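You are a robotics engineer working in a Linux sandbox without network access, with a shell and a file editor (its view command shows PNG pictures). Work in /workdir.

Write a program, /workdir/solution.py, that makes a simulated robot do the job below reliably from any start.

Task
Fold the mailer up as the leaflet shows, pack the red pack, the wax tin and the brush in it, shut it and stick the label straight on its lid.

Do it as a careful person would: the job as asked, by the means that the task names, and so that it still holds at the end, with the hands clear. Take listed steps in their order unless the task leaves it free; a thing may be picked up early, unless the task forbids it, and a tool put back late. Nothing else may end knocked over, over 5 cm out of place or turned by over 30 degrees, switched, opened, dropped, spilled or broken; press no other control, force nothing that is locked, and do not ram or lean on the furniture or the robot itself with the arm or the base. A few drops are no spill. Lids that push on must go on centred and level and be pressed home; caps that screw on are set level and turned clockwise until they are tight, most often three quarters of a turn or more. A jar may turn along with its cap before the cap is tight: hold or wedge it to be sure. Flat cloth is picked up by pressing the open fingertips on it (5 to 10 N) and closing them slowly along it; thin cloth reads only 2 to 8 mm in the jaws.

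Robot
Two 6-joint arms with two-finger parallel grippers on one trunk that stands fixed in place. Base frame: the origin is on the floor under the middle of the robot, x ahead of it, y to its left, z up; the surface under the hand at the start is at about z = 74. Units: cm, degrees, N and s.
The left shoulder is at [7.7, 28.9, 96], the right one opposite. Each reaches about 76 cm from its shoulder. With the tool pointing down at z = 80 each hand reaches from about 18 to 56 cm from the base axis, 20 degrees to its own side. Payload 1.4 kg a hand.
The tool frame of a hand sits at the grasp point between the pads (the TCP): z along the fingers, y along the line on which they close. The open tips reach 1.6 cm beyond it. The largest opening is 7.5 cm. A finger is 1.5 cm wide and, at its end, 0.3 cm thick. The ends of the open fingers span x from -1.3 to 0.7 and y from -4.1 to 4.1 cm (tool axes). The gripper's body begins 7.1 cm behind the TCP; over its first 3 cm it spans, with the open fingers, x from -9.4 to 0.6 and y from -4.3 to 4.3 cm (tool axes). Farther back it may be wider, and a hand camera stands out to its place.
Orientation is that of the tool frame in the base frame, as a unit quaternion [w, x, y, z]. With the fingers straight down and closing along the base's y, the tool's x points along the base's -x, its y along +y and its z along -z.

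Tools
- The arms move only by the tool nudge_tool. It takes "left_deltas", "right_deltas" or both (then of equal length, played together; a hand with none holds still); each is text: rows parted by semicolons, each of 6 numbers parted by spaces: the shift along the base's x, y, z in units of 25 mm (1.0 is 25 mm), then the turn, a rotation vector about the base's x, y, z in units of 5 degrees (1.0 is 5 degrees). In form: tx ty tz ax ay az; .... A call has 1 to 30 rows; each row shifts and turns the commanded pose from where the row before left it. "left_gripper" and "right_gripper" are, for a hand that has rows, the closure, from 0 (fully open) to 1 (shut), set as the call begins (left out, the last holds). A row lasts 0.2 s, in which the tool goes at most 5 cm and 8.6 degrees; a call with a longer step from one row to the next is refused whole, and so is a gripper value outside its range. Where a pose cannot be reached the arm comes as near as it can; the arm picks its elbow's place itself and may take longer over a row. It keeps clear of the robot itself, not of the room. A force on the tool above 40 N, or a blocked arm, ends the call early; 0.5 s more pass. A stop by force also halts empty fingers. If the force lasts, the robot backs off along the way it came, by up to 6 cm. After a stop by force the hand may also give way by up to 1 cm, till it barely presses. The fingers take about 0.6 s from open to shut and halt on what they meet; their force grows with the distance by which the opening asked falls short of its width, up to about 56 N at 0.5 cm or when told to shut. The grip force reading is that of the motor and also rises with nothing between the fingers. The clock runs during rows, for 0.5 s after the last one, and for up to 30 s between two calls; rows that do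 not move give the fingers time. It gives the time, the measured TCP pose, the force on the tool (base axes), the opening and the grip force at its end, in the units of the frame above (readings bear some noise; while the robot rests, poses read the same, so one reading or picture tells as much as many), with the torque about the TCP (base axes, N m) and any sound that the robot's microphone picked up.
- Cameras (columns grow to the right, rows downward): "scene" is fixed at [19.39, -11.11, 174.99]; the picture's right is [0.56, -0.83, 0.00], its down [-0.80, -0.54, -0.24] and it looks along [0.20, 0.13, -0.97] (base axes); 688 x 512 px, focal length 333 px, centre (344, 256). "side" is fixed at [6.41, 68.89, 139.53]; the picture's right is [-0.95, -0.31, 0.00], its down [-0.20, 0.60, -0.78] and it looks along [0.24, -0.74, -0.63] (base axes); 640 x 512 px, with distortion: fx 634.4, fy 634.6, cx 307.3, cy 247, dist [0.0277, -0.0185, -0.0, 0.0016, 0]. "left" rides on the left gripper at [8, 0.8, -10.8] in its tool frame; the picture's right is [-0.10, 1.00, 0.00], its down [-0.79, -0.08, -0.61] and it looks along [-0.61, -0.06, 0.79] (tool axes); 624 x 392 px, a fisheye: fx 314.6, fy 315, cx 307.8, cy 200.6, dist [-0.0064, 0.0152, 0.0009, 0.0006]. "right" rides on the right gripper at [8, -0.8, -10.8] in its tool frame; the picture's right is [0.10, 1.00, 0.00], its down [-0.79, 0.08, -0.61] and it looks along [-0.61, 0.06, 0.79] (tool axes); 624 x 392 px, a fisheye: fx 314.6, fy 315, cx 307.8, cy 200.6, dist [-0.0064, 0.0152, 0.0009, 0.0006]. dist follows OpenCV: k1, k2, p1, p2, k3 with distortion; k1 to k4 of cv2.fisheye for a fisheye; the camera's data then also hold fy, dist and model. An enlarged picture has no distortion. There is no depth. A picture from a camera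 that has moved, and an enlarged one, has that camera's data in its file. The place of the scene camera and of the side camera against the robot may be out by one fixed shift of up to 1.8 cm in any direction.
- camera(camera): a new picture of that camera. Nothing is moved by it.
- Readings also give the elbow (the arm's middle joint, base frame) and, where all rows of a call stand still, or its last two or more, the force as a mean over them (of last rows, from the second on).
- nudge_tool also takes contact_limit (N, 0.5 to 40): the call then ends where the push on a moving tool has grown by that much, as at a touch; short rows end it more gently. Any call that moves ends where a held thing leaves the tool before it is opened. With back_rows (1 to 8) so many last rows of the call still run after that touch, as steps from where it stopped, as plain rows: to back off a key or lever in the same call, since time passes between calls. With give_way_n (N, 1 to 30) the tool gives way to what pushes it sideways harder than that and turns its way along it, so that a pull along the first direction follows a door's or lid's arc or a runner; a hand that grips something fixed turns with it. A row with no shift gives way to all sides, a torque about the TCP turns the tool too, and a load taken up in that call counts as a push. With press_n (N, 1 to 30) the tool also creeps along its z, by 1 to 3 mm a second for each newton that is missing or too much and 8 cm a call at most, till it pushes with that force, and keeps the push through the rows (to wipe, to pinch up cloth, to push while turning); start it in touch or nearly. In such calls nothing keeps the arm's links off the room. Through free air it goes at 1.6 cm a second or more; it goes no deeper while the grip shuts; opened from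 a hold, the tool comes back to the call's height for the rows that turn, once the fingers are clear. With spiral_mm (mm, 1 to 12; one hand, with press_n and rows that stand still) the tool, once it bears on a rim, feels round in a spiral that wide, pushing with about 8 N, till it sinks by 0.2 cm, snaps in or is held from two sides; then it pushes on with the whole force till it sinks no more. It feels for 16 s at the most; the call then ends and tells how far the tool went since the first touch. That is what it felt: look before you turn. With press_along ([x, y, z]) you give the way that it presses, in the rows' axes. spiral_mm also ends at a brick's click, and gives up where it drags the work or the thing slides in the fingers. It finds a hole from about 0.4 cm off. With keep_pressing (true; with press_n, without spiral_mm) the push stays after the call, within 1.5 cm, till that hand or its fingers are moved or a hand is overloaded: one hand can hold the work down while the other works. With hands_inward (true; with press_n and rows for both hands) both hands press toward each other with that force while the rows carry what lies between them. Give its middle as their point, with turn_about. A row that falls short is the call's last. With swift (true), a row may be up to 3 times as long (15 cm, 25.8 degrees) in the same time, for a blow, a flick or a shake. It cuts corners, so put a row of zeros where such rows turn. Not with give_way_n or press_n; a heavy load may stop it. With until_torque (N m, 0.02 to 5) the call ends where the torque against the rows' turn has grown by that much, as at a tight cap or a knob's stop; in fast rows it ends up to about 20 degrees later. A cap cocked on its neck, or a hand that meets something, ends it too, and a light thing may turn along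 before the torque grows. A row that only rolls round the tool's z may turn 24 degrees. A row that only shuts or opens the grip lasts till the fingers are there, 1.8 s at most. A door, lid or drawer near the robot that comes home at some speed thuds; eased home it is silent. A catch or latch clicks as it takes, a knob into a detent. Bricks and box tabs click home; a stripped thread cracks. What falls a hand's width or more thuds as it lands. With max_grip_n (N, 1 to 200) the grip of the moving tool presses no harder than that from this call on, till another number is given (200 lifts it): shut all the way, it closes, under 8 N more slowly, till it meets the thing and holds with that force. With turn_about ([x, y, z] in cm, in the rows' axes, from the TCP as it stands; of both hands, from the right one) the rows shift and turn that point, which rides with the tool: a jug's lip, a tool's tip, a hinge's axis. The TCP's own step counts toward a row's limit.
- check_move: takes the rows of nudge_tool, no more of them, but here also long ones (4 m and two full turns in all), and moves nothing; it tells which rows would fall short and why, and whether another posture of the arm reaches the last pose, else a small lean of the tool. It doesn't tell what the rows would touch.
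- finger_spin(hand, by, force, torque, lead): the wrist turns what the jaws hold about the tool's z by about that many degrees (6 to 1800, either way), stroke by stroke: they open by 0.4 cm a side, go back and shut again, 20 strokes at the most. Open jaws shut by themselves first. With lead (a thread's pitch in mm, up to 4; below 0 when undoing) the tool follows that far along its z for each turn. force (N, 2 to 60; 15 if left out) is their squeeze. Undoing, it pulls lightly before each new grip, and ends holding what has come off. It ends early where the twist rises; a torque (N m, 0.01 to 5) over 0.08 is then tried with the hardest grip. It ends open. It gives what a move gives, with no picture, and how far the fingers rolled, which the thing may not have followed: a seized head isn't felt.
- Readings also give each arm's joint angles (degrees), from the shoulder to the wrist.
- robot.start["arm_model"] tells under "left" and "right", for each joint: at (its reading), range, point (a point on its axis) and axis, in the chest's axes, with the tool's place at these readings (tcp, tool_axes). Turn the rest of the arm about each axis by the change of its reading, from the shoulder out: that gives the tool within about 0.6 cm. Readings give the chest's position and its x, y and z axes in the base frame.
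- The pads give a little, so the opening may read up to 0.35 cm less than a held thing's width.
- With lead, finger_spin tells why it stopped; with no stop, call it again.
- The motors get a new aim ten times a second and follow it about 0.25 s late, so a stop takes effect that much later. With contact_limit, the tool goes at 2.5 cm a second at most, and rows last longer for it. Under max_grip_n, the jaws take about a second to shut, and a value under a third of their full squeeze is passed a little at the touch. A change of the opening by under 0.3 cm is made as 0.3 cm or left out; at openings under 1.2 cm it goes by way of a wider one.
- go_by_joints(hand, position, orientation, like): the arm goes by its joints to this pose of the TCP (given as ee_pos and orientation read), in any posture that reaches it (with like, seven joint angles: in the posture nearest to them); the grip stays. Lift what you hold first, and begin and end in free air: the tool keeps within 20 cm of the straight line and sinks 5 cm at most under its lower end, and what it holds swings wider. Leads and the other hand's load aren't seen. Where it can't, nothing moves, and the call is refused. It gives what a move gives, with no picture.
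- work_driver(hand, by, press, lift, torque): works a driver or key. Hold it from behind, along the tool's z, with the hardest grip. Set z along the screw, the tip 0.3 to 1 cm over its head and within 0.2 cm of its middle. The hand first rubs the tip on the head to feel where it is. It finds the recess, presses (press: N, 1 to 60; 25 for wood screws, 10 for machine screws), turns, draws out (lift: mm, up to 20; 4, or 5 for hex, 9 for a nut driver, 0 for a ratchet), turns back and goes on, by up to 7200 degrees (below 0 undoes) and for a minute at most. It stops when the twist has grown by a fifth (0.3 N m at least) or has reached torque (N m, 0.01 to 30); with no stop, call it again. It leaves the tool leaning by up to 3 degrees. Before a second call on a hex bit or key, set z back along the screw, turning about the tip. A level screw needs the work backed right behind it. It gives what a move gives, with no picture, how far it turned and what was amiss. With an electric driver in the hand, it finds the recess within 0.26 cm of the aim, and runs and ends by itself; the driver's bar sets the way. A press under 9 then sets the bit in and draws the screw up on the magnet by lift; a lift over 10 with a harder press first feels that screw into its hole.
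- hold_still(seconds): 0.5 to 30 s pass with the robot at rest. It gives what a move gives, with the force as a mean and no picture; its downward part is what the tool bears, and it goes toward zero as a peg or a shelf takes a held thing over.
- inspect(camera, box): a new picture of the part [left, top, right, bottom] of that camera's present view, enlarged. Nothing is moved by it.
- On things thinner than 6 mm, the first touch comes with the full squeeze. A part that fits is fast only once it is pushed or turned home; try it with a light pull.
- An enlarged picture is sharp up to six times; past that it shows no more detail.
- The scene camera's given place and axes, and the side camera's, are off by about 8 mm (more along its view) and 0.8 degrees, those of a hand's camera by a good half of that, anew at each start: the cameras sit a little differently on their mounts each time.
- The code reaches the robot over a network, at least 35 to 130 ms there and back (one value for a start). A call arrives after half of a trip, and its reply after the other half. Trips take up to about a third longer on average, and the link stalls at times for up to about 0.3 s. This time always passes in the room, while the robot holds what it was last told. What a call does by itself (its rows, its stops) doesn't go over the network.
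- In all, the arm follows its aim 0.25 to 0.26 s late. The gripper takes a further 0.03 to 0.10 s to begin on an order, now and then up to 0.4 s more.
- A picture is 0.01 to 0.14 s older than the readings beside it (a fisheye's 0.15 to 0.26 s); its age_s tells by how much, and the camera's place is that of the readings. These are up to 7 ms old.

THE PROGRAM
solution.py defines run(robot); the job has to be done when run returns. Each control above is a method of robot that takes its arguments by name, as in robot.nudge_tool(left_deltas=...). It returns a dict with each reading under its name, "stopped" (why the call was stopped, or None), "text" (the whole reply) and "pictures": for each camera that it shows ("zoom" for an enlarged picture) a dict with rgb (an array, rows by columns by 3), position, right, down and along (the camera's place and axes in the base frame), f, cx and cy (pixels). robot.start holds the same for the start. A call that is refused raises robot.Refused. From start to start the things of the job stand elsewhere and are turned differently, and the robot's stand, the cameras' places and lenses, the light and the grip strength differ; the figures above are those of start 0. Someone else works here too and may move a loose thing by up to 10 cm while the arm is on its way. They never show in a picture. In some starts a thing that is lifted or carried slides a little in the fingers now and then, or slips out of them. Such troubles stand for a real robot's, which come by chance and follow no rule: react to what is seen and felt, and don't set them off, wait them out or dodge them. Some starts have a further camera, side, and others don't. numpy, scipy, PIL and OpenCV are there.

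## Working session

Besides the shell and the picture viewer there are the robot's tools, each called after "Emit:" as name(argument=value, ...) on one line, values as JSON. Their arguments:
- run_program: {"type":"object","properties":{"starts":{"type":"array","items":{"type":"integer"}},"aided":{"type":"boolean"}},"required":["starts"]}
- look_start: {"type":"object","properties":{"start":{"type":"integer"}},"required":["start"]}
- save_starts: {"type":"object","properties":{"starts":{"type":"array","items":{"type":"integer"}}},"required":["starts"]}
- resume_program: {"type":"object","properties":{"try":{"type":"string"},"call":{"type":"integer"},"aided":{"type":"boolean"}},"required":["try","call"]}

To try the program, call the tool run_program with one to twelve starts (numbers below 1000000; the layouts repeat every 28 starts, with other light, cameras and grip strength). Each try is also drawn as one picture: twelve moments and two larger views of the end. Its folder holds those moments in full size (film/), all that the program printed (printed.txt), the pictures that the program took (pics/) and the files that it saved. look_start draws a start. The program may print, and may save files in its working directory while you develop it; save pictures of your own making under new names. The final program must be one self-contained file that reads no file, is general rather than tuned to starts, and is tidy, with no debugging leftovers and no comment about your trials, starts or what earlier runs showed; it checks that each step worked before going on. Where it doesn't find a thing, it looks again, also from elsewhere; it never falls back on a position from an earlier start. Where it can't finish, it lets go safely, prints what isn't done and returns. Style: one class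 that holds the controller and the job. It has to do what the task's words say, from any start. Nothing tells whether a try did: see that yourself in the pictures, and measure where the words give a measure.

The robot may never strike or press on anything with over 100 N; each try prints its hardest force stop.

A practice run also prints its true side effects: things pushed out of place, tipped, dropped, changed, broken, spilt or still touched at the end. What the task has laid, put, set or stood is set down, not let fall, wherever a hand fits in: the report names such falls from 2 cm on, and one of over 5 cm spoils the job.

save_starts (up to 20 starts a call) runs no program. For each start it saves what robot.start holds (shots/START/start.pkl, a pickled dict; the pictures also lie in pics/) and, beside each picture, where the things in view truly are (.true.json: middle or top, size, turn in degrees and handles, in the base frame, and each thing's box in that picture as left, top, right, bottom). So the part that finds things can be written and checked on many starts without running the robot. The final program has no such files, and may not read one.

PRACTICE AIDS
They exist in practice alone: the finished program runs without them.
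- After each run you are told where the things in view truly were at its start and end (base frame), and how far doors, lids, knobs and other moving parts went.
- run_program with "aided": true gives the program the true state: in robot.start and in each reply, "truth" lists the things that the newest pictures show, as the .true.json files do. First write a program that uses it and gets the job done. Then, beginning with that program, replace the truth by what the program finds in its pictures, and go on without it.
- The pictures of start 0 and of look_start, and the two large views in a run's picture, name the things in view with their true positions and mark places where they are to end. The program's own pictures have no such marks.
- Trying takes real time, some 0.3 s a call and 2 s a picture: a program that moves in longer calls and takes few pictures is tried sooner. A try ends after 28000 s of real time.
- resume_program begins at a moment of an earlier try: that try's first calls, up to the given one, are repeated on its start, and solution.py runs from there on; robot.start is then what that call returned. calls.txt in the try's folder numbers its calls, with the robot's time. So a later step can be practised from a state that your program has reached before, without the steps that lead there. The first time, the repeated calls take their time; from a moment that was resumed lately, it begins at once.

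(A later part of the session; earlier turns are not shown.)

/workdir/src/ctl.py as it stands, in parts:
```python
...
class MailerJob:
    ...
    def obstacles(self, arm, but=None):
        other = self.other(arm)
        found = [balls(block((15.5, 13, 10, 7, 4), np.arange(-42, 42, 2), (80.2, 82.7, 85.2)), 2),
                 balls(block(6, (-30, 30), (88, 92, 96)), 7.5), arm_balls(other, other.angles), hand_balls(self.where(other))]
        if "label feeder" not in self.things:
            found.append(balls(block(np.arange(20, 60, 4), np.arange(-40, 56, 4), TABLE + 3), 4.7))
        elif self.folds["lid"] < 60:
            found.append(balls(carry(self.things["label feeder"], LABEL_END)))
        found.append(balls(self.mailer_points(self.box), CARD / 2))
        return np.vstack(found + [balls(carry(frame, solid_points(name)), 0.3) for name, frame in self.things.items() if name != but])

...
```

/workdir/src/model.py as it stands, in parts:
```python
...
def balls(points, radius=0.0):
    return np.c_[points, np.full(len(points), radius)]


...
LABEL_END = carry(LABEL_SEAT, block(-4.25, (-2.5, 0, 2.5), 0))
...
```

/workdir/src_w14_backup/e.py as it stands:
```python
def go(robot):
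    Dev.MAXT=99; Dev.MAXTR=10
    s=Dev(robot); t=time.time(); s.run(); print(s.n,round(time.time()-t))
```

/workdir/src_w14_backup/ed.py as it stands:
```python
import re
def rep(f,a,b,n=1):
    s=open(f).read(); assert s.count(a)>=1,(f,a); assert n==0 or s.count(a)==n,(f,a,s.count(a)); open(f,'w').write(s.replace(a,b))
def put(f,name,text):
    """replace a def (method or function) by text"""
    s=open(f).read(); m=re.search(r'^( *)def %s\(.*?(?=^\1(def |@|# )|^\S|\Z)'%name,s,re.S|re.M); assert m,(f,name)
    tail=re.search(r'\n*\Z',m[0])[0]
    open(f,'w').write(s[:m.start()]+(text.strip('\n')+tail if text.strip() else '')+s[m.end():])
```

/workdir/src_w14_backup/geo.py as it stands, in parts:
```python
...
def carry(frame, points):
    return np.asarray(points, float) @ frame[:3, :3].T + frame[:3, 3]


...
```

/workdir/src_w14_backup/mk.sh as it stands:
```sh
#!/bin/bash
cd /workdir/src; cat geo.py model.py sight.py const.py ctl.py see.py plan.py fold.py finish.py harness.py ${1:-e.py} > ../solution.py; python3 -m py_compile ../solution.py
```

```bash
cd /workdir/src && cat > p_.py <<'E'
from ed import *
rep('ctl.py','''        elif self.folds["lid"] < 60:
            found.append(balls(carry(self.things["label feeder"], LABEL_END)))''','''        else:
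            found.append(balls(carry(self.things["label feeder"], LABEL_END)))''')
E
python3 p_.py; cat e.py; ./mk.sh; cat tr.sh
```

```text
def go(robot):
    Dev.MAXT=99; Dev.MAXTR=14; Dev.PEEK=False
    s=Dev(robot); t=time.time(); s.run(); print(s.n,round(time.time()-t))
#!/bin/bash
# tr.sh run : troubles and stage ends
for d in $(ls -d /workdir/runs/$(printf %03d $((10#$1)))_start* | sort -V); do echo -n "## ${d##*start}: "; awk '{if ($1 ~ /^[0-9]+$/) n=$1} /Trouble/{sub(/ *Trouble /,""); gsub(/the |hand does not hold what it should/,""); if(length($0)>62) $0=substr($0,1,48) ".." $NF; printf "%s %s|", n, $0} /DONE/{printf "%s %s|", $1, toupper($3)} /STOP/{gsub(/[\x27,]/,""); printf "%s|", $0}' $d/log.txt | sed -E 's/ +/ /g'; echo; done
```

Emit:
run_program(starts=[83,74,56,64,85,53,35,38,43,47,54,58], aided=true)

```text
start 83: the program ran to its end; ended at 1595 s after 888 calls; force stops 0; side effects: none; picture: runs/139_start83/film.png
truly, at the start (base frame, cm): mailer middle [22.6, -0.6, 74.1], turned -102.0 degrees; red pack middle [35.1, -27.8, 74.8], turned -4.0 degrees; mailer inside top [23.0, -0.7, 74.3], turned -102.0 degrees; wax tin middle [53.1, -28.6, 74.8], turned 108.0 degrees; brush middle [49.2, -19.1, 74.9], turned 30.0 degrees; label middle [40.6, 26.7, 81.5], turned -72.0 degrees; mailer back wall middle [31.2, -2.3, 74.1], turned to -0.0 degrees (shut 90.0, open 0.0); mailer left outer wall middle [25.2, 12.2, 74.1], turned to -0.0 degrees (shut 90.0, open 0.0); mailer left back ear middle [33.5, 9.4, 74.1], turned to 0.0 degrees (shut 90.0, open 0.0); mailer left wall top middle [25.9, 15.6, 74.1], turned to 0.0 degrees (shut 90.0, open 0.0); mailer front wall middle [14.0, 1.2, 74.1], turned to 0.0 degrees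 (shut 90.0, open 0.0); mailer left front ear middle [16.5, 12.9, 74.1], turned to -0.0 degrees (shut 90.0, open 0.0); mailer left inner wall middle [26.6, 18.9, 74.1], turned to 0.0 degrees (shut 90.0, open 0.0); mailer left lid wing middle [41.9, 6.7, 74.1], turned to 0.0 degrees (shut 90.0, open 0.0); mailer lid middle [39.7, -4.1, 74.1], turned to -0.0 degrees (shut 90.0, open 0.0); mailer right back ear middle [28.7, -14.1, 74.1], turned to 0.0 degrees (shut 90.0, open 0.0)
truly, at the end (base frame, cm): mailer middle [42.7, -6.1, 74.1], turned -91.0 degrees; red pack middle [43.0, -0.8, 75.1], turned -91.0 degrees; mailer inside top [43.1, -6.1, 74.3], turned -91.0 degrees; wax tin middle [42.6, -5.6, 75.1], turned 98.0 degrees; brush middle [42.5, -10.9, 75.2], turned 89.0 degrees; label middle [43.5, -6.0, 80.4], turned -91.0 degrees; label feeder middle [44.4, 28.0, 77.7], turned -72.0 degrees; mailer right wall top middle [42.5, -15.7, 80.5], turned to 84.1 degrees (shut 90.0, open 0.0); mailer right front ear middle [39.3, -15.6, 77.2], turned to 89.5 degrees (shut 90.0, open 0.0); mailer right outer wall middle [42.5, -16.0, 77.3], turned to 89.6 degrees (shut 90.0, open 0.0); mailer right inner wall middle [42.5, -15.3, 77.4], turned to 95.3 degrees (shut 90.0, open 0.0); mailer right lid wing middle [42.6, -14.3, 78.0], turned to 103.3 degrees (shut 90.0, open 0.0); mailer right back ear middle [45.6, -15.7, 77.1], turned to 89.5 degrees (shut 90.0, open 0.0); mailer lid middle [42.7, -6.1, 80.2], turned to 91.3 degrees (shut 90.0, open 0.0); mailer front wall middle [37.0, -6.0, 77.3], turned to 89.3 degrees (shut 90.0, open 0.0); mailer tuck flap middle [37.3, -6.0, 77.2], turned to 88.3 degrees (shut 90.0, open 0.0)
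truly, parts that move: mailer back wall turns from 90 (shut) to 0 (open) degrees: -0 at the start, -0 to 91.2 on the way, 91.1 at the end; mailer left outer wall turns from 90 (shut) to 0 (open) degrees: -0 at the start, -0.1 to 90.4 on the way, 89.6 at the end; mailer left back ear turns from 90 (shut) to 0 (open) degrees: 0 at the start, 0 to 169.6 on the way, 89.5 at the end; mailer left wall top turns from 90 (shut) to 0 (open) degrees: 0 at the start, -0.1 to 98.8 on the way, 80.5 at the end; mailer front wall turns from 90 (shut) to 0 (open) degrees: 0 at the start, 0 to 143.4 on the way, 89.3 at the end; mailer left front ear turns from 90 (shut) to 0 (open) degrees: -0 at the start, -19.1 to 172 on the way, 89.5 at the end; mailer left inner wall turns from 90 (shut) to 0 (open) degrees: 0 at the start, 0 to 103.5 on the way, 98.7 at the end; mailer left lid wing turns from 90 (shut) to 0 (open) degrees: 0 at the start, 0 to 172 on the way, 98.7 at the end
888 1943
{'nudge_tool': 1650.2, 'camera': 119.0, 'inspect': 32.9, 'go_by_joints': 57.5} 70

start 74: the program ran to its end; ended at 1185 s after 680 calls; force stops 0; side effects: so tin is still touched; picture: runs/139_start74/film.png
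truly, at the start (base frame, cm): mailer middle [22.3, -2.9, 74.1], turned -100.0 degrees; red pack middle [41.8, -22.2, 74.8], turned 131.0 degrees; mailer inside top [22.7, -2.9, 74.3], turned -100.0 degrees; wax tin middle [30.6, -28.8, 74.8], turned 38.0 degrees; brush middle [40.4, -34.5, 74.9], turned -9.0 degrees; label middle [39.9, 27.7, 81.5], turned -55.0 degrees; mailer left outer wall middle [24.6, 9.9, 74.1], turned to -0.0 degrees (shut 90.0, open 0.0); mailer left back ear middle [32.9, 7.4, 74.1], turned to 0.0 degrees (shut 90.0, open 0.0); mailer back wall middle [31.0, -4.4, 74.1], turned to -0.0 degrees (shut 90.0, open 0.0); mailer left wall top middle [25.2, 13.4, 74.1], turned to 0.0 degrees (shut 90.0, open 0.0); mailer left inner wall middle [25.8, 16.7, 74.1], turned to 0.0 degrees (shut 90.0, open 0.0); mailer left front ear middle [15.9, 10.5, 74.1], turned to -0.0 degrees (shut 90.0, open 0.0); mailer front wall middle [13.6, -1.3, 74.1], turned to 0.0 degrees (shut 90.0, open 0.0); mailer left lid wing middle [41.4, 4.9, 74.1], turned to 0.0 degrees (shut 90.0, open 0.0); mailer lid middle [39.5, -5.9, 74.1], turned to -0.0 degrees (shut 90.0, open 0.0); mailer right back ear middle [28.7, -16.2, 74.1], turned to 0.0 degrees (shut 90.0, open 0.0)
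truly, at the end (base frame, cm): mailer middle [42.9, -3.3, 74.2], turned -79.0 degrees; red pack middle [64.3, -46.4, 74.8], turned 74.0 degrees; mailer inside top [43.3, -3.2, 74.3], turned -79.0 degrees; wax tin middle [28.4, -20.1, 80.7], turned 159.0 degrees; brush middle [52.3, -46.4, 74.9], turned -109.0 degrees; label middle [39.9, 27.7, 81.5], turned -55.0 degrees; mailer left front ear middle [37.8, 5.1, 77.3], turned to 97.0 degrees (shut 90.0, open 0.0); mailer front wall middle [37.2, -4.4, 77.3], turned to 87.8 degrees (shut 90.0, open 0.0); mailer left outer wall middle [40.3, 9.5, 74.2], turned to 0.2 degrees (shut 90.0, open 0.0); mailer left back ear middle [47.6, 7.4, 77.9], turned to 87.8 degrees (shut 90.0, open 0.0); mailer right front ear middle [41.5, -12.9, 77.3], turned to 97.7 degrees (shut 90.0, open 0.0); mailer left wall top middle [39.6, 12.9, 74.2], turned to 0.3 degrees (shut 90.0, open 0.0); mailer back wall middle [51.0, -1.7, 75.9], turned to 33.9 degrees (shut 90.0, open 0.0); mailer left inner wall middle [38.9, 16.2, 74.2], turned to 0.1 degrees (shut 90.0, open 0.0); mailer right outer wall middle [45.5, -16.0, 74.2], turned to 0.1 degrees (shut 90.0, open 0.0); mailer right wall top middle [46.1, -19.5, 74.2], turned to 0.3 degrees (shut 90.0, open 0.0)
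truly, parts that move: mailer left outer wall turns from 90 (shut) to 0 (open) degrees: -0 at the start, -0.1 to 1.8 on the way, 0.2 at the end; mailer left back ear turns from 90 (shut) to 0 (open) degrees: 0 at the start, -0.1 to 171.1 on the way, 87.8 at the end; mailer back wall turns from 90 (shut) to 0 (open) degrees: -0 at the start, -0.1 to 81.2 on the way, 33.9 at the end; mailer left wall top turns from 90 (shut) to 0 (open) degrees: 0 at the start, -0.1 to 0.5 on the way, 0.3 at the end; mailer left inner wall turns from 90 (shut) to 0 (open) degrees: 0 at the start, 0 to 0.1 on the way, 0.1 at the end; mailer left front ear turns from 90 (shut) to 0 (open) degrees: -0 at the start, -31.9 to 172 on the way, 97 at the end; mailer front wall turns from 90 (shut) to 0 (open) degrees: 0 at the start, 0 to 148 on the way, 87.8 at the end; mailer left lid wing turns from 90 (shut) to 0 (open) degrees: 0 at the start, 0 to 0.1 on the way, 0.1 at the end
FAILED RuntimeError('too many troubles') [('go', 2141), ('run', 2043), ('fold_up', 1738), ('retry', 1298), ('fold_right_side', 1724), ('arrange', 1717), ('make_room', 1178), ('carry_item', 1248), ('set_down', 1216), ('travel', 923), ('play', 813), ('send', 2117), ('send', 772), ('_init', 2123)]
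{'nudge_tool': 1030.4, 'camera': 98.4, 'inspect': 15.8, 'go_by_joints': 35.6, 'tr': 15} 74

start 56: the program ran to its end; ended at 1564 s after 893 calls; force stops 0; side effects: none; picture: runs/139_start56/film.png
truly, at the start (base frame, cm): mailer middle [31.3, 2.7, 74.1], turned -82.0 degrees; red pack middle [22.1, -24.4, 74.8], turned 34.0 degrees; mailer inside top [31.7, 2.7, 74.3], turned -82.0 degrees; wax tin middle [34.6, -27.1, 74.8], turned -168.0 degrees; brush middle [54.7, -16.7, 74.9], turned -5.0 degrees; label middle [38.3, 32.6, 81.5], turned -88.0 degrees; mailer right inner wall middle [34.1, -17.0, 74.1], turned to 0.0 degrees (shut 90.0, open 0.0); mailer right wall top middle [33.6, -13.6, 74.1], turned to 0.0 degrees (shut 90.0, open 0.0); mailer right outer wall middle [33.1, -10.2, 74.1], turned to -0.0 degrees (shut 90.0, open 0.0); mailer right front ear middle [24.4, -10.4, 74.1], turned to -0.0 degrees (shut 90.0, open 0.0); mailer right back ear middle [41.6, -8.0, 74.1], turned to 0.0 degrees (shut 90.0, open 0.0); mailer front wall middle [22.6, 1.5, 74.1], turned to 0.0 degrees (shut 90.0, open 0.0); mailer left front ear middle [21.1, 13.3, 74.1], turned to -0.0 degrees (shut 90.0, open 0.0); mailer left outer wall middle [29.5, 15.6, 74.1], turned to -0.0 degrees (shut 90.0, open 0.0); mailer left wall top middle [29.0, 19.0, 74.1], turned to 0.0 degrees (shut 90.0, open 0.0); mailer back wall middle [40.1, 3.9, 74.1], turned to -0.0 degrees (shut 90.0, open 0.0)
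truly, at the end (base frame, cm): mailer middle [42.0, -5.5, 74.1], turned -89.0 degrees; red pack middle [42.4, -0.1, 75.1], turned 89.0 degrees; wax tin middle [42.2, -5.0, 75.1], turned 94.0 degrees; brush middle [42.1, -10.3, 75.2], turned -90.0 degrees; label middle [41.8, -6.1, 80.4], turned -87.0 degrees; label feeder middle [42.3, 32.7, 77.7], turned -88.0 degrees; mailer right wall top middle [42.2, -15.0, 80.5], turned to 87.3 degrees (shut 90.0, open 0.0); mailer right outer wall middle [42.2, -15.3, 77.3], turned to 89.6 degrees (shut 90.0, open 0.0); mailer right inner wall middle [42.2, -14.6, 77.4], turned to 92.0 degrees (shut 90.0, open 0.0); mailer right lid wing middle [42.2, -13.6, 78.0], turned to 103.2 degrees (shut 90.0, open 0.0); mailer right back ear middle [45.3, -14.9, 77.1], turned to 89.5 degrees (shut 90.0, open 0.0); mailer lid middle [42.0, -5.5, 80.2], turned to 91.3 degrees (shut 90.0, open 0.0); mailer front wall middle [36.3, -5.6, 77.3], turned to 89.3 degrees (shut 90.0, open 0.0); mailer tuck flap middle [36.6, -5.6, 77.2], turned to 88.3 degrees (shut 90.0, open 0.0); mailer left wall top middle [41.8, 4.0, 80.5], turned to 80.6 degrees (shut 90.0, open 0.0); mailer back wall middle [47.6, -5.4, 77.3], turned to 91.1 degrees (shut 90.0, open 0.0)
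truly, parts that move: mailer right inner wall turns from 90 (shut) to 0 (open) degrees: 0 at the start, 0 to 93.9 on the way, 92 at the end; mailer right wall top turns from 90 (shut) to 0 (open) degrees: 0 at the start, 0 to 99.5 on the way, 87.3 at the end; mailer right outer wall turns from 90 (shut) to 0 (open) degrees: -0 at the start, -0.1 to 90.5 on the way, 89.6 at the end; mailer right front ear turns from 90 (shut) to 0 (open) degrees: -0 at the start, -27.8 to 172 on the way, 89.5 at the end; mailer right back ear turns from 90 (shut) to 0 (open) degrees: 0 at the start, 0 to 170.2 on the way, 89.5 at the end; mailer front wall turns from 90 (shut) to 0 (open) degrees: 0 at the start, 0 to 146.6 on the way, 89.3 at the end; mailer left front ear turns from 90 (shut) to 0 (open) degrees: -0 at the start, -27.8 to 172 on the way, 89.5 at the end; mailer left outer wall turns from 90 (shut) to 0 (open) degrees: -0 at the start, -0 to 90.4 on the way, 89.6 at the end
893 1883
{'nudge_tool': 1596.6, 'camera': 118.1, 'inspect': 31.0, 'go_by_joints': 54.2} 71

start 64: the program ran to its end; ended at 1662 s after 992 calls; force stops 0; side effects: none; picture: runs/139_start64/film.png
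truly, at the start (base frame, cm): mailer middle [31.3, -2.1, 74.1], turned -85.0 degrees; red pack middle [41.9, -36.7, 74.8], turned -30.0 degrees; mailer inside top [31.7, -2.1, 74.3], turned -85.0 degrees; wax tin middle [25.7, -36.4, 74.8], turned -136.0 degrees; brush middle [49.5, -27.3, 74.9], turned 27.0 degrees; label middle [32.9, 30.7, 81.5], turned -91.0 degrees; mailer left outer wall middle [30.3, 10.8, 74.1], turned to -0.0 degrees (shut 90.0, open 0.0); mailer left front ear middle [21.7, 9.2, 74.1], turned to -0.0 degrees (shut 90.0, open 0.0); mailer front wall middle [22.6, -2.8, 74.1], turned to 0.0 degrees (shut 90.0, open 0.0); mailer left wall top middle [30.0, 14.3, 74.1], turned to 0.0 degrees (shut 90.0, open 0.0); mailer left back ear middle [39.0, 10.5, 74.1], turned to 0.0 degrees (shut 90.0, open 0.0); mailer back wall middle [40.1, -1.4, 74.1], turned to -0.0 degrees (shut 90.0, open 0.0); mailer left inner wall middle [29.7, 17.7, 74.1], turned to 0.0 degrees (shut 90.0, open 0.0); mailer right front ear middle [23.6, -14.8, 74.1], turned to -0.0 degrees (shut 90.0, open 0.0); mailer right outer wall middle [32.3, -15.1, 74.1], turned to -0.0 degrees (shut 90.0, open 0.0); mailer right inner wall middle [32.9, -22.0, 74.1], turned to 0.0 degrees (shut 90.0, open 0.0)
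truly, at the end (base frame, cm): mailer middle [42.4, -7.0, 74.1], turned -91.0 degrees; red pack middle [42.4, -1.7, 75.1], turned -85.0 degrees; mailer inside top [42.8, -7.0, 74.3], turned -91.0 degrees; wax tin middle [42.8, -6.5, 75.1], turned 152.0 degrees; brush middle [42.3, -11.9, 75.2], turned 89.0 degrees; label middle [42.2, -6.8, 80.4], turned -92.0 degrees; label feeder middle [37.0, 30.7, 77.7], turned -91.0 degrees; mailer right wall top middle [42.2, -16.5, 80.5], turned to 80.2 degrees (shut 90.0, open 0.0); mailer right front ear middle [39.0, -16.4, 77.2], turned to 89.5 degrees (shut 90.0, open 0.0); mailer right outer wall middle [42.2, -16.9, 77.3], turned to 89.6 degrees (shut 90.0, open 0.0); mailer right inner wall middle [42.2, -16.1, 77.5], turned to 99.0 degrees (shut 90.0, open 0.0); mailer right lid wing middle [42.3, -15.2, 78.0], turned to 103.2 degrees (shut 90.0, open 0.0); mailer right back ear middle [45.2, -16.6, 77.1], turned to 89.5 degrees (shut 90.0, open 0.0); mailer lid middle [42.4, -7.0, 80.2], turned to 91.2 degrees (shut 90.0, open 0.0); mailer front wall middle [36.7, -6.9, 77.3], turned to 89.2 degrees (shut 90.0, open 0.0); mailer tuck flap middle [37.0, -6.9, 77.2], turned to 88.4 degrees (shut 90.0, open 0.0)
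truly, parts that move: mailer left outer wall turns from 90 (shut) to 0 (open) degrees: -0 at the start, -0.1 to 90.4 on the way, 89.6 at the end; mailer left front ear turns from 90 (shut) to 0 (open) degrees: -0 at the start, -10.8 to 172 on the way, 89.5 at the end; mailer front wall turns from 90 (shut) to 0 (open) degrees: 0 at the start, 0 to 139.9 on the way, 89.2 at the end; mailer left wall top turns from 90 (shut) to 0 (open) degrees: 0 at the start, 0 to 98.8 on the way, 80.5 at the end; mailer left back ear turns from 90 (shut) to 0 (open) degrees: 0 at the start, 0 to 170 on the way, 89.5 at the end; mailer back wall turns from 90 (shut) to 0 (open) degrees: -0 at the start, -0.1 to 91.2 on the way, 91.2 at the end; mailer left inner wall turns from 90 (shut) to 0 (open) degrees: 0 at the start, 0 to 106.8 on the way, 98.8 at the end; mailer right front ear turns from 90 (shut) to 0 (open) degrees: -0 at the start, -10.8 to 172 on the way, 89.5 at the end
992 2028
{'nudge_tool': 1730.7, 'camera': 120.8, 'inspect': 31.7, 'go_by_joints': 63.9, 'tr': 3} 71

start 85: the program ran to its end; ended at 1563 s after 873 calls; force stops 0; side effects: none; picture: runs/139_start85/film.png
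truly, at the start (base frame, cm): mailer middle [26.6, -4.7, 74.1], turned -121.0 degrees; red pack middle [24.3, -34.8, 74.8], turned -85.0 degrees; mailer inside top [27.0, -4.9, 74.3], turned -121.0 degrees; wax tin middle [34.0, -39.0, 74.8], turned -96.0 degrees; brush middle [49.6, -31.2, 74.9], turned 109.0 degrees; label middle [43.6, 18.7, 81.5], turned -90.0 degrees; mailer right back ear middle [27.9, -19.4, 74.1], turned to 0.0 degrees (shut 90.0, open 0.0); mailer right lid wing middle [36.0, -23.1, 74.1], turned to 0.0 degrees (shut 90.0, open 0.0); mailer left outer wall middle [33.3, 6.5, 74.1], turned to -0.0 degrees (shut 90.0, open 0.0); mailer front wall middle [19.1, -0.2, 74.1], turned to 0.0 degrees (shut 90.0, open 0.0); mailer left front ear middle [25.3, 10.1, 74.1], turned to -0.0 degrees (shut 90.0, open 0.0); mailer left wall top middle [35.1, 9.5, 74.1], turned to 0.0 degrees (shut 90.0, open 0.0); mailer back wall middle [34.2, -9.2, 74.1], turned to -0.0 degrees (shut 90.0, open 0.0); mailer left back ear middle [40.2, 1.2, 74.1], turned to 0.0 degrees (shut 90.0, open 0.0); mailer right wall top middle [18.2, -18.8, 74.1], turned to 0.0 degrees (shut 90.0, open 0.0); mailer right inner wall middle [16.4, -21.7, 74.1], turned to 0.0 degrees (shut 90.0, open 0.0)
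truly, at the end (base frame, cm): mailer middle [41.1, -4.2, 74.1], turned -90.0 degrees; red pack middle [41.4, 1.0, 75.1], turned -90.0 degrees; mailer inside top [41.5, -4.2, 74.3], turned -90.0 degrees; wax tin middle [41.8, -3.8, 75.1], turned -8.0 degrees; brush middle [40.4, -9.2, 75.2], turned 90.0 degrees; label middle [41.8, -4.3, 80.4], turned -91.0 degrees; mailer right wall top middle [41.1, -13.8, 80.5], turned to 82.1 degrees (shut 90.0, open 0.0); label feeder middle [47.7, 18.7, 77.7], turned -90.0 degrees; mailer right front ear middle [37.9, -13.7, 77.2], turned to 89.5 degrees (shut 90.0, open 0.0); mailer right outer wall middle [41.1, -14.1, 77.3], turned to 89.6 degrees (shut 90.0, open 0.0); mailer right inner wall middle [41.1, -13.4, 77.4], turned to 97.2 degrees (shut 90.0, open 0.0); mailer right lid wing middle [41.2, -12.4, 78.0], turned to 103.2 degrees (shut 90.0, open 0.0); mailer right back ear middle [44.2, -13.8, 77.1], turned to 89.5 degrees (shut 90.0, open 0.0); mailer left wall top middle [41.2, 5.3, 80.5], turned to 81.9 degrees (shut 90.0, open 0.0); mailer left front ear middle [38.0, 5.3, 77.2], turned to 89.5 degrees (shut 90.0, open 0.0); mailer lid middle [41.2, -4.2, 80.2], turned to 91.2 degrees (shut 90.0, open 0.0)
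truly, parts that move: mailer right back ear turns from 90 (shut) to 0 (open) degrees: 0 at the start, 0 to 168.1 on the way, 89.5 at the end; mailer right lid wing turns from 90 (shut) to 0 (open) degrees: 0 at the start, -0.5 to 172 on the way, 103.2 at the end; mailer left outer wall turns from 90 (shut) to 0 (open) degrees: -0 at the start, -0 to 90.4 on the way, 89.6 at the end; mailer front wall turns from 90 (shut) to 0 (open) degrees: 0 at the start, 0 to 149.4 on the way, 89.2 at the end; mailer left front ear turns from 90 (shut) to 0 (open) degrees: -0 at the start, -37.2 to 172 on the way, 89.5 at the end; mailer left wall top turns from 90 (shut) to 0 (open) degrees: 0 at the start, -0.1 to 99.5 on the way, 81.9 at the end; mailer back wall turns from 90 (shut) to 0 (open) degrees: -0 at the start, -0.1 to 92.4 on the way, 91.2 at the end; mailer left back ear turns from 90 (shut) to 0 (open) degrees: 0 at the start, 0 to 169.7 on the way, 89.5 at the end
873 1934
{'nudge_tool': 1629.5, 'camera': 128.6, 'inspect': 35.1, 'go_by_joints': 58.5, 'tr': 1} 72

start 53: the program ran to its end; ended at 1549 s after 918 calls; force stops 0; side effects: none; picture: runs/139_start53/film.png
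truly, at the start (base frame, cm): mailer middle [27.3, 3.5, 74.1], turned -103.0 degrees; red pack middle [27.8, -27.4, 74.8], turned 45.0 degrees; mailer inside top [27.6, 3.4, 74.3], turned -103.0 degrees; wax tin middle [50.4, -20.5, 74.8], turned 153.0 degrees; brush middle [34.1, -39.7, 74.9], turned -15.0 degrees; label middle [40.8, 32.8, 81.5], turned -113.0 degrees; mailer front wall middle [18.7, 5.5, 74.1], turned to 0.0 degrees (shut 90.0, open 0.0); mailer back wall middle [35.8, 1.5, 74.1], turned to -0.0 degrees (shut 90.0, open 0.0); mailer right inner wall middle [22.7, -15.9, 74.1], turned to 0.0 degrees (shut 90.0, open 0.0); mailer right back ear middle [33.0, -10.2, 74.1], turned to 0.0 degrees (shut 90.0, open 0.0); mailer right outer wall middle [24.3, -9.2, 74.1], turned to -0.0 degrees (shut 90.0, open 0.0); mailer right wall top middle [23.5, -12.6, 74.1], turned to 0.0 degrees (shut 90.0, open 0.0); mailer left outer wall middle [30.2, 16.2, 74.1], turned to -0.0 degrees (shut 90.0, open 0.0); mailer right front ear middle [16.1, -6.2, 74.1], turned to -0.0 degrees (shut 90.0, open 0.0); mailer left front ear middle [21.5, 17.1, 74.1], turned to -0.0 degrees (shut 90.0, open 0.0); mailer right lid wing middle [41.8, -11.2, 74.1], turned to 0.0 degrees (shut 90.0, open 0.0)
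truly, at the end (base frame, cm): mailer middle [40.2, -4.2, 74.1], turned -86.0 degrees; red pack middle [39.8, 1.2, 75.1], turned 99.0 degrees; wax tin middle [40.5, -3.7, 75.1], turned 157.0 degrees; brush middle [39.9, -9.1, 75.2], turned -88.0 degrees; label middle [40.8, 32.8, 81.5], turned -113.0 degrees; label feeder middle [44.5, 31.3, 77.7], turned -113.0 degrees; mailer right wall top middle [40.8, -13.7, 80.5], turned to 81.7 degrees (shut 90.0, open 0.0); mailer right outer wall middle [40.9, -14.1, 77.3], turned to 89.6 degrees (shut 90.0, open 0.0); mailer right lid wing middle [40.6, -12.4, 79.0], turned to 103.3 degrees (shut 90.0, open 0.0); mailer right inner wall middle [40.8, -13.4, 77.4], turned to 97.6 degrees (shut 90.0, open 0.0); mailer right back ear middle [44.0, -13.5, 77.1], turned to 89.5 degrees (shut 90.0, open 0.0); mailer left wall top middle [39.6, 5.3, 80.5], turned to 80.0 degrees (shut 90.0, open 0.0); mailer tuck flap middle [34.9, -4.6, 79.2], turned to 96.8 degrees (shut 90.0, open 0.0); mailer lid middle [40.4, -4.2, 81.2], turned to 81.5 degrees (shut 90.0, open 0.0); mailer front wall middle [34.6, -4.6, 77.3], turned to 89.5 degrees (shut 90.0, open 0.0); mailer left outer wall middle [39.6, 5.6, 77.3], turned to 89.6 degrees (shut 90.0, open 0.0)
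truly, parts that move: mailer front wall turns from 90 (shut) to 0 (open) degrees: 0 at the start, 0 to 147.2 on the way, 89.5 at the end; mailer back wall turns from 90 (shut) to 0 (open) degrees: -0 at the start, -0.1 to 91.2 on the way, 90.5 at the end; mailer right inner wall turns from 90 (shut) to 0 (open) degrees: 0 at the start, 0 to 108.3 on the way, 97.6 at the end; mailer right back ear turns from 90 (shut) to 0 (open) degrees: 0 at the start, -0.1 to 168.7 on the way, 89.5 at the end; mailer right outer wall turns from 90 (shut) to 0 (open) degrees: -0 at the start, -0.1 to 90.4 on the way, 89.6 at the end; mailer right wall top turns from 90 (shut) to 0 (open) degrees: 0 at the start, 0 to 99.5 on the way, 81.7 at the end; mailer left outer wall turns from 90 (shut) to 0 (open) degrees: -0 at the start, -0 to 90.4 on the way, 89.6 at the end; mailer right front ear turns from 90 (shut) to 0 (open) degrees: -0 at the start, -28.3 to 172 on the way, 89.5 at the end
Stopped: the lid is not shut. Not done: shutting it, labelling it.
918 1866
{'nudge_tool': 1579.4, 'camera': 114.0, 'inspect': 28.6, 'go_by_joints': 61.7, 'tr': 4} 74

start 35: the program ran to its end; ended at 1443 s after 804 calls; force stops 0; side effects: none; picture: runs/139_start35/film.png
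truly, at the start (base frame, cm): mailer middle [27.3, 12.0, 74.1], turned -69.0 degrees; red pack middle [26.2, -17.8, 74.8], turned -140.0 degrees; mailer inside top [27.7, 12.1, 74.3], turned -69.0 degrees; wax tin middle [46.0, -5.3, 74.8], turned 56.0 degrees; brush middle [37.7, -17.4, 74.9], turned -37.0 degrees; label middle [43.2, 36.7, 81.5], turned -67.0 degrees; mailer left outer wall middle [22.6, 24.1, 74.1], turned to -0.0 degrees (shut 90.0, open 0.0); mailer back wall middle [35.5, 15.1, 74.1], turned to -0.0 degrees (shut 90.0, open 0.0); mailer left back ear middle [31.1, 26.3, 74.1], turned to 0.0 degrees (shut 90.0, open 0.0); mailer left wall top middle [21.4, 27.4, 74.1], turned to 0.0 degrees (shut 90.0, open 0.0); mailer front wall middle [19.1, 8.8, 74.1], turned to 0.0 degrees (shut 90.0, open 0.0); mailer left front ear middle [14.9, 20.1, 74.1], turned to -0.0 degrees (shut 90.0, open 0.0); mailer left inner wall middle [20.2, 30.6, 74.1], turned to 0.0 degrees (shut 90.0, open 0.0); mailer left lid wing middle [39.7, 28.5, 74.1], turned to 0.0 degrees (shut 90.0, open 0.0); mailer lid middle [43.6, 18.2, 74.1], turned to -0.0 degrees (shut 90.0, open 0.0); mailer right back ear middle [39.7, 3.9, 74.1], turned to 0.0 degrees (shut 90.0, open 0.0)
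truly, at the end (base frame, cm): mailer middle [41.6, -5.6, 74.1], turned -91.0 degrees; red pack middle [41.9, -0.1, 75.1], turned -95.0 degrees; wax tin middle [42.1, -5.2, 75.1], turned 14.0 degrees; label middle [41.8, -5.5, 80.4], turned -90.0 degrees; label feeder middle [46.9, 38.3, 77.7], turned -67.0 degrees; mailer right wall top middle [41.4, -15.1, 80.5], turned to 81.0 degrees (shut 90.0, open 0.0); mailer right front ear middle [38.3, -15.0, 77.2], turned to 89.5 degrees (shut 90.0, open 0.0); mailer right outer wall middle [41.4, -15.4, 77.3], turned to 89.6 degrees (shut 90.0, open 0.0); mailer right inner wall middle [41.4, -14.7, 77.5], turned to 98.2 degrees (shut 90.0, open 0.0); mailer right lid wing middle [41.6, -13.8, 78.0], turned to 103.3 degrees (shut 90.0, open 0.0); mailer right back ear middle [44.5, -15.1, 77.1], turned to 89.5 degrees (shut 90.0, open 0.0); mailer lid middle [41.6, -5.6, 80.2], turned to 91.2 degrees (shut 90.0, open 0.0); mailer front wall middle [35.9, -5.5, 77.3], turned to 89.2 degrees (shut 90.0, open 0.0); mailer tuck flap middle [36.2, -5.5, 77.2], turned to 88.4 degrees (shut 90.0, open 0.0); mailer back wall middle [47.2, -5.7, 77.3], turned to 91.2 degrees (shut 90.0, open 0.0); mailer left wall top middle [41.8, 3.9, 80.5], turned to 80.2 degrees (shut 90.0, open 0.0)
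truly, parts that move: mailer left outer wall turns from 90 (shut) to 0 (open) degrees: -0 at the start, -0 to 90.5 on the way, 89.6 at the end; mailer back wall turns from 90 (shut) to 0 (open) degrees: -0 at the start, -0.1 to 91.2 on the way, 91.2 at the end; mailer left back ear turns from 90 (shut) to 0 (open) degrees: 0 at the start, -0.1 to 171.5 on the way, 89.5 at the end; mailer left wall top turns from 90 (shut) to 0 (open) degrees: 0 at the start, 0 to 99.3 on the way, 80.2 at the end; mailer front wall turns from 90 (shut) to 0 (open) degrees: 0 at the start, 0 to 147 on the way, 89.2 at the end; mailer left front ear turns from 90 (shut) to 0 (open) degrees: -0 at the start, -27.9 to 172 on the way, 89.5 at the end; mailer left inner wall turns from 90 (shut) to 0 (open) degrees: 0 at the start, 0 to 110.5 on the way, 99 at the end; mailer left lid wing turns from 90 (shut) to 0 (open) degrees: 0 at the start, 0 to 172 on the way, 96.4 at the end
804 1791
{'nudge_tool': 1525.4, 'camera': 108.6, 'inspect': 25.7, 'go_by_joints': 51.0, 'tr': 1} 68

start 38: the program ran to its end; ended at 1290 s after 747 calls; force stops 0; side effects: none; picture: runs/139_start38/film.png
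truly, at the start (base frame, cm): mailer middle [37.6, 3.1, 74.1], turned -97.0 degrees; red pack middle [46.6, -30.0, 74.8], turned 35.0 degrees; mailer inside top [38.0, 3.0, 74.3], turned -97.0 degrees; wax tin middle [57.7, -20.4, 74.8], turned 163.0 degrees; brush middle [27.5, -32.6, 74.9], turned 102.0 degrees; label middle [33.6, 40.3, 81.5], turned -107.0 degrees; mailer left front ear middle [30.4, 16.0, 74.1], turned to -0.0 degrees (shut 90.0, open 0.0); mailer right inner wall middle [35.2, -16.7, 74.1], turned to 0.0 degrees (shut 90.0, open 0.0); mailer front wall middle [28.9, 4.1, 74.1], turned to 0.0 degrees (shut 90.0, open 0.0); mailer left outer wall middle [39.1, 16.0, 74.1], turned to -0.0 degrees (shut 90.0, open 0.0); mailer right wall top middle [35.6, -13.3, 74.1], turned to 0.0 degrees (shut 90.0, open 0.0); mailer left wall top middle [39.6, 19.4, 74.1], turned to 0.0 degrees (shut 90.0, open 0.0); mailer right outer wall middle [36.0, -9.8, 74.1], turned to -0.0 degrees (shut 90.0, open 0.0); mailer left inner wall middle [40.0, 22.8, 74.1], turned to 0.0 degrees (shut 90.0, open 0.0); mailer right back ear middle [44.7, -9.9, 74.1], turned to 0.0 degrees (shut 90.0, open 0.0); mailer left back ear middle [47.6, 13.9, 74.1], turned to 0.0 degrees (shut 90.0, open 0.0)
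truly, at the end (base frame, cm): mailer middle [43.2, -5.7, 74.1], turned -102.0 degrees; red pack middle [44.6, -0.6, 75.1], turned 78.0 degrees; mailer inside top [43.6, -5.8, 74.3], turned -102.0 degrees; wax tin middle [43.3, -5.3, 75.1], turned 122.0 degrees; brush middle [42.1, -10.6, 75.2], turned 78.0 degrees; label middle [43.8, -5.7, 80.4], turned -101.0 degrees; label feeder middle [37.5, 39.1, 77.7], turned -107.0 degrees; mailer right wall top middle [41.2, -15.0, 80.5], turned to 88.3 degrees (shut 90.0, open 0.0); mailer right outer wall middle [41.2, -15.3, 77.3], turned to 89.6 degrees (shut 90.0, open 0.0); mailer right front ear middle [38.1, -14.3, 77.2], turned to 89.9 degrees (shut 90.0, open 0.0); mailer right inner wall middle [41.3, -14.6, 77.4], turned to 91.0 degrees (shut 90.0, open 0.0); mailer right back ear middle [44.3, -15.6, 77.1], turned to 89.8 degrees (shut 90.0, open 0.0); mailer right lid wing middle [41.6, -13.7, 78.0], turned to 103.2 degrees (shut 90.0, open 0.0); mailer lid middle [43.2, -5.7, 80.2], turned to 91.3 degrees (shut 90.0, open 0.0); mailer front wall middle [37.6, -4.5, 77.3], turned to 89.3 degrees (shut 90.0, open 0.0); mailer tuck flap middle [37.9, -4.6, 77.2], turned to 88.3 degrees (shut 90.0, open 0.0)
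truly, parts that move: mailer left front ear turns from 90 (shut) to 0 (open) degrees: -0 at the start, -17.8 to 172 on the way, 89.5 at the end; mailer right inner wall turns from 90 (shut) to 0 (open) degrees: 0 at the start, 0 to 93.4 on the way, 91 at the end; mailer front wall turns from 90 (shut) to 0 (open) degrees: 0 at the start, 0 to 142.9 on the way, 89.3 at the end; mailer left outer wall turns from 90 (shut) to 0 (open) degrees: -0 at the start, -0 to 90.4 on the way, 89.6 at the end; mailer right wall top turns from 90 (shut) to 0 (open) degrees: 0 at the start, 0 to 99.1 on the way, 88.3 at the end; mailer left wall top turns from 90 (shut) to 0 (open) degrees: 0 at the start, 0 to 98.4 on the way, 88.9 at the end; mailer right outer wall turns from 90 (shut) to 0 (open) degrees: -0 at the start, -0 to 90.5 on the way, 89.6 at the end; mailer left inner wall turns from 90 (shut) to 0 (open) degrees: 0 at the start, 0 to 103.3 on the way, 90.4 at the end
747 1636
{'nudge_tool': 1404.4, 'camera': 102.1, 'inspect': 24.4, 'go_by_joints': 43.2, 'tr': 1} 53

start 43: the program ran to its end; ended at 1293 s after 746 calls; force stops 0; side effects: none; picture: runs/139_start43/film.png
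truly, at the start (base frame, cm): mailer middle [33.9, -0.5, 74.1], turned -86.0 degrees; red pack middle [43.0, -28.2, 74.8], turned 28.0 degrees; mailer inside top [34.3, -0.4, 74.3], turned -86.0 degrees; wax tin middle [50.8, -22.3, 74.8], turned -81.0 degrees; brush middle [60.4, -20.0, 74.9], turned 155.0 degrees; label middle [42.4, 31.6, 81.5], turned -95.0 degrees; mailer left outer wall middle [33.0, 12.5, 74.1], turned to -0.0 degrees (shut 90.0, open 0.0); mailer right inner wall middle [35.2, -20.3, 74.1], turned to 0.0 degrees (shut 90.0, open 0.0); mailer left wall top middle [32.8, 16.0, 74.1], turned to 0.0 degrees (shut 90.0, open 0.0); mailer left front ear middle [24.5, 10.9, 74.1], turned to -0.0 degrees (shut 90.0, open 0.0); mailer right wall top middle [35.0, -16.9, 74.1], turned to 0.0 degrees (shut 90.0, open 0.0); mailer left inner wall middle [32.6, 19.4, 74.1], turned to 0.0 degrees (shut 90.0, open 0.0); mailer left back ear middle [41.7, 12.1, 74.1], turned to 0.0 degrees (shut 90.0, open 0.0); mailer right outer wall middle [34.7, -13.4, 74.1], turned to -0.0 degrees (shut 90.0, open 0.0); mailer front wall middle [25.1, -1.0, 74.1], turned to 0.0 degrees (shut 90.0, open 0.0); mailer right back ear middle [43.3, -11.9, 74.1], turned to 0.0 degrees (shut 90.0, open 0.0)
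truly, at the end (base frame, cm): mailer middle [40.7, -6.0, 74.1], turned -90.0 degrees; red pack middle [41.1, -0.6, 75.1], turned 88.0 degrees; mailer inside top [41.1, -6.0, 74.3], turned -90.0 degrees; wax tin middle [41.1, -5.5, 75.1], turned -88.0 degrees; brush middle [40.8, -10.7, 75.2], turned 88.0 degrees; label middle [40.9, -6.0, 80.4], turned -89.0 degrees; label feeder middle [46.4, 31.2, 77.7], turned -95.0 degrees; mailer right wall top middle [40.7, -15.5, 80.5], turned to 85.9 degrees (shut 90.0, open 0.0); mailer right front ear middle [37.5, -15.5, 77.2], turned to 89.5 degrees (shut 90.0, open 0.0); mailer right outer wall middle [40.7, -15.9, 77.3], turned to 89.6 degrees (shut 90.0, open 0.0); mailer right inner wall middle [40.7, -15.1, 77.4], turned to 93.4 degrees (shut 90.0, open 0.0); mailer right lid wing middle [40.8, -14.2, 78.0], turned to 103.3 degrees (shut 90.0, open 0.0); mailer right back ear middle [43.8, -15.5, 77.1], turned to 89.5 degrees (shut 90.0, open 0.0); mailer lid middle [40.7, -6.0, 80.2], turned to 91.3 degrees (shut 90.0, open 0.0); mailer front wall middle [35.0, -6.0, 77.3], turned to 89.2 degrees (shut 90.0, open 0.0); mailer tuck flap middle [35.3, -6.0, 77.2], turned to 88.3 degrees (shut 90.0, open 0.0)
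truly, parts that move: mailer left outer wall turns from 90 (shut) to 0 (open) degrees: -0 at the start, -0 to 90.5 on the way, 89.6 at the end; mailer right inner wall turns from 90 (shut) to 0 (open) degrees: 0 at the start, 0 to 96 on the way, 93.4 at the end; mailer left wall top turns from 90 (shut) to 0 (open) degrees: 0 at the start, 0 to 98.6 on the way, 84.4 at the end; mailer left front ear turns from 90 (shut) to 0 (open) degrees: -0 at the start, -33.8 to 172 on the way, 89.5 at the end; mailer right wall top turns from 90 (shut) to 0 (open) degrees: 0 at the start, 0 to 99.4 on the way, 85.9 at the end; mailer left inner wall turns from 90 (shut) to 0 (open) degrees: 0 at the start, 0 to 105.6 on the way, 95 at the end; mailer left back ear turns from 90 (shut) to 0 (open) degrees: 0 at the start, 0 to 168.6 on the way, 89.5 at the end; mailer right outer wall turns from 90 (shut) to 0 (open) degrees: -0 at the start, -0 to 90.5 on the way, 89.6 at the end
746 1655
{'nudge_tool': 1408.4, 'camera': 100.5, 'inspect': 26.7, 'go_by_joints': 45.5} 59

start 47: the program ran to its end; ended at 1655 s after 957 calls; force stops 0; side effects: none; picture: runs/139_start47/film.png
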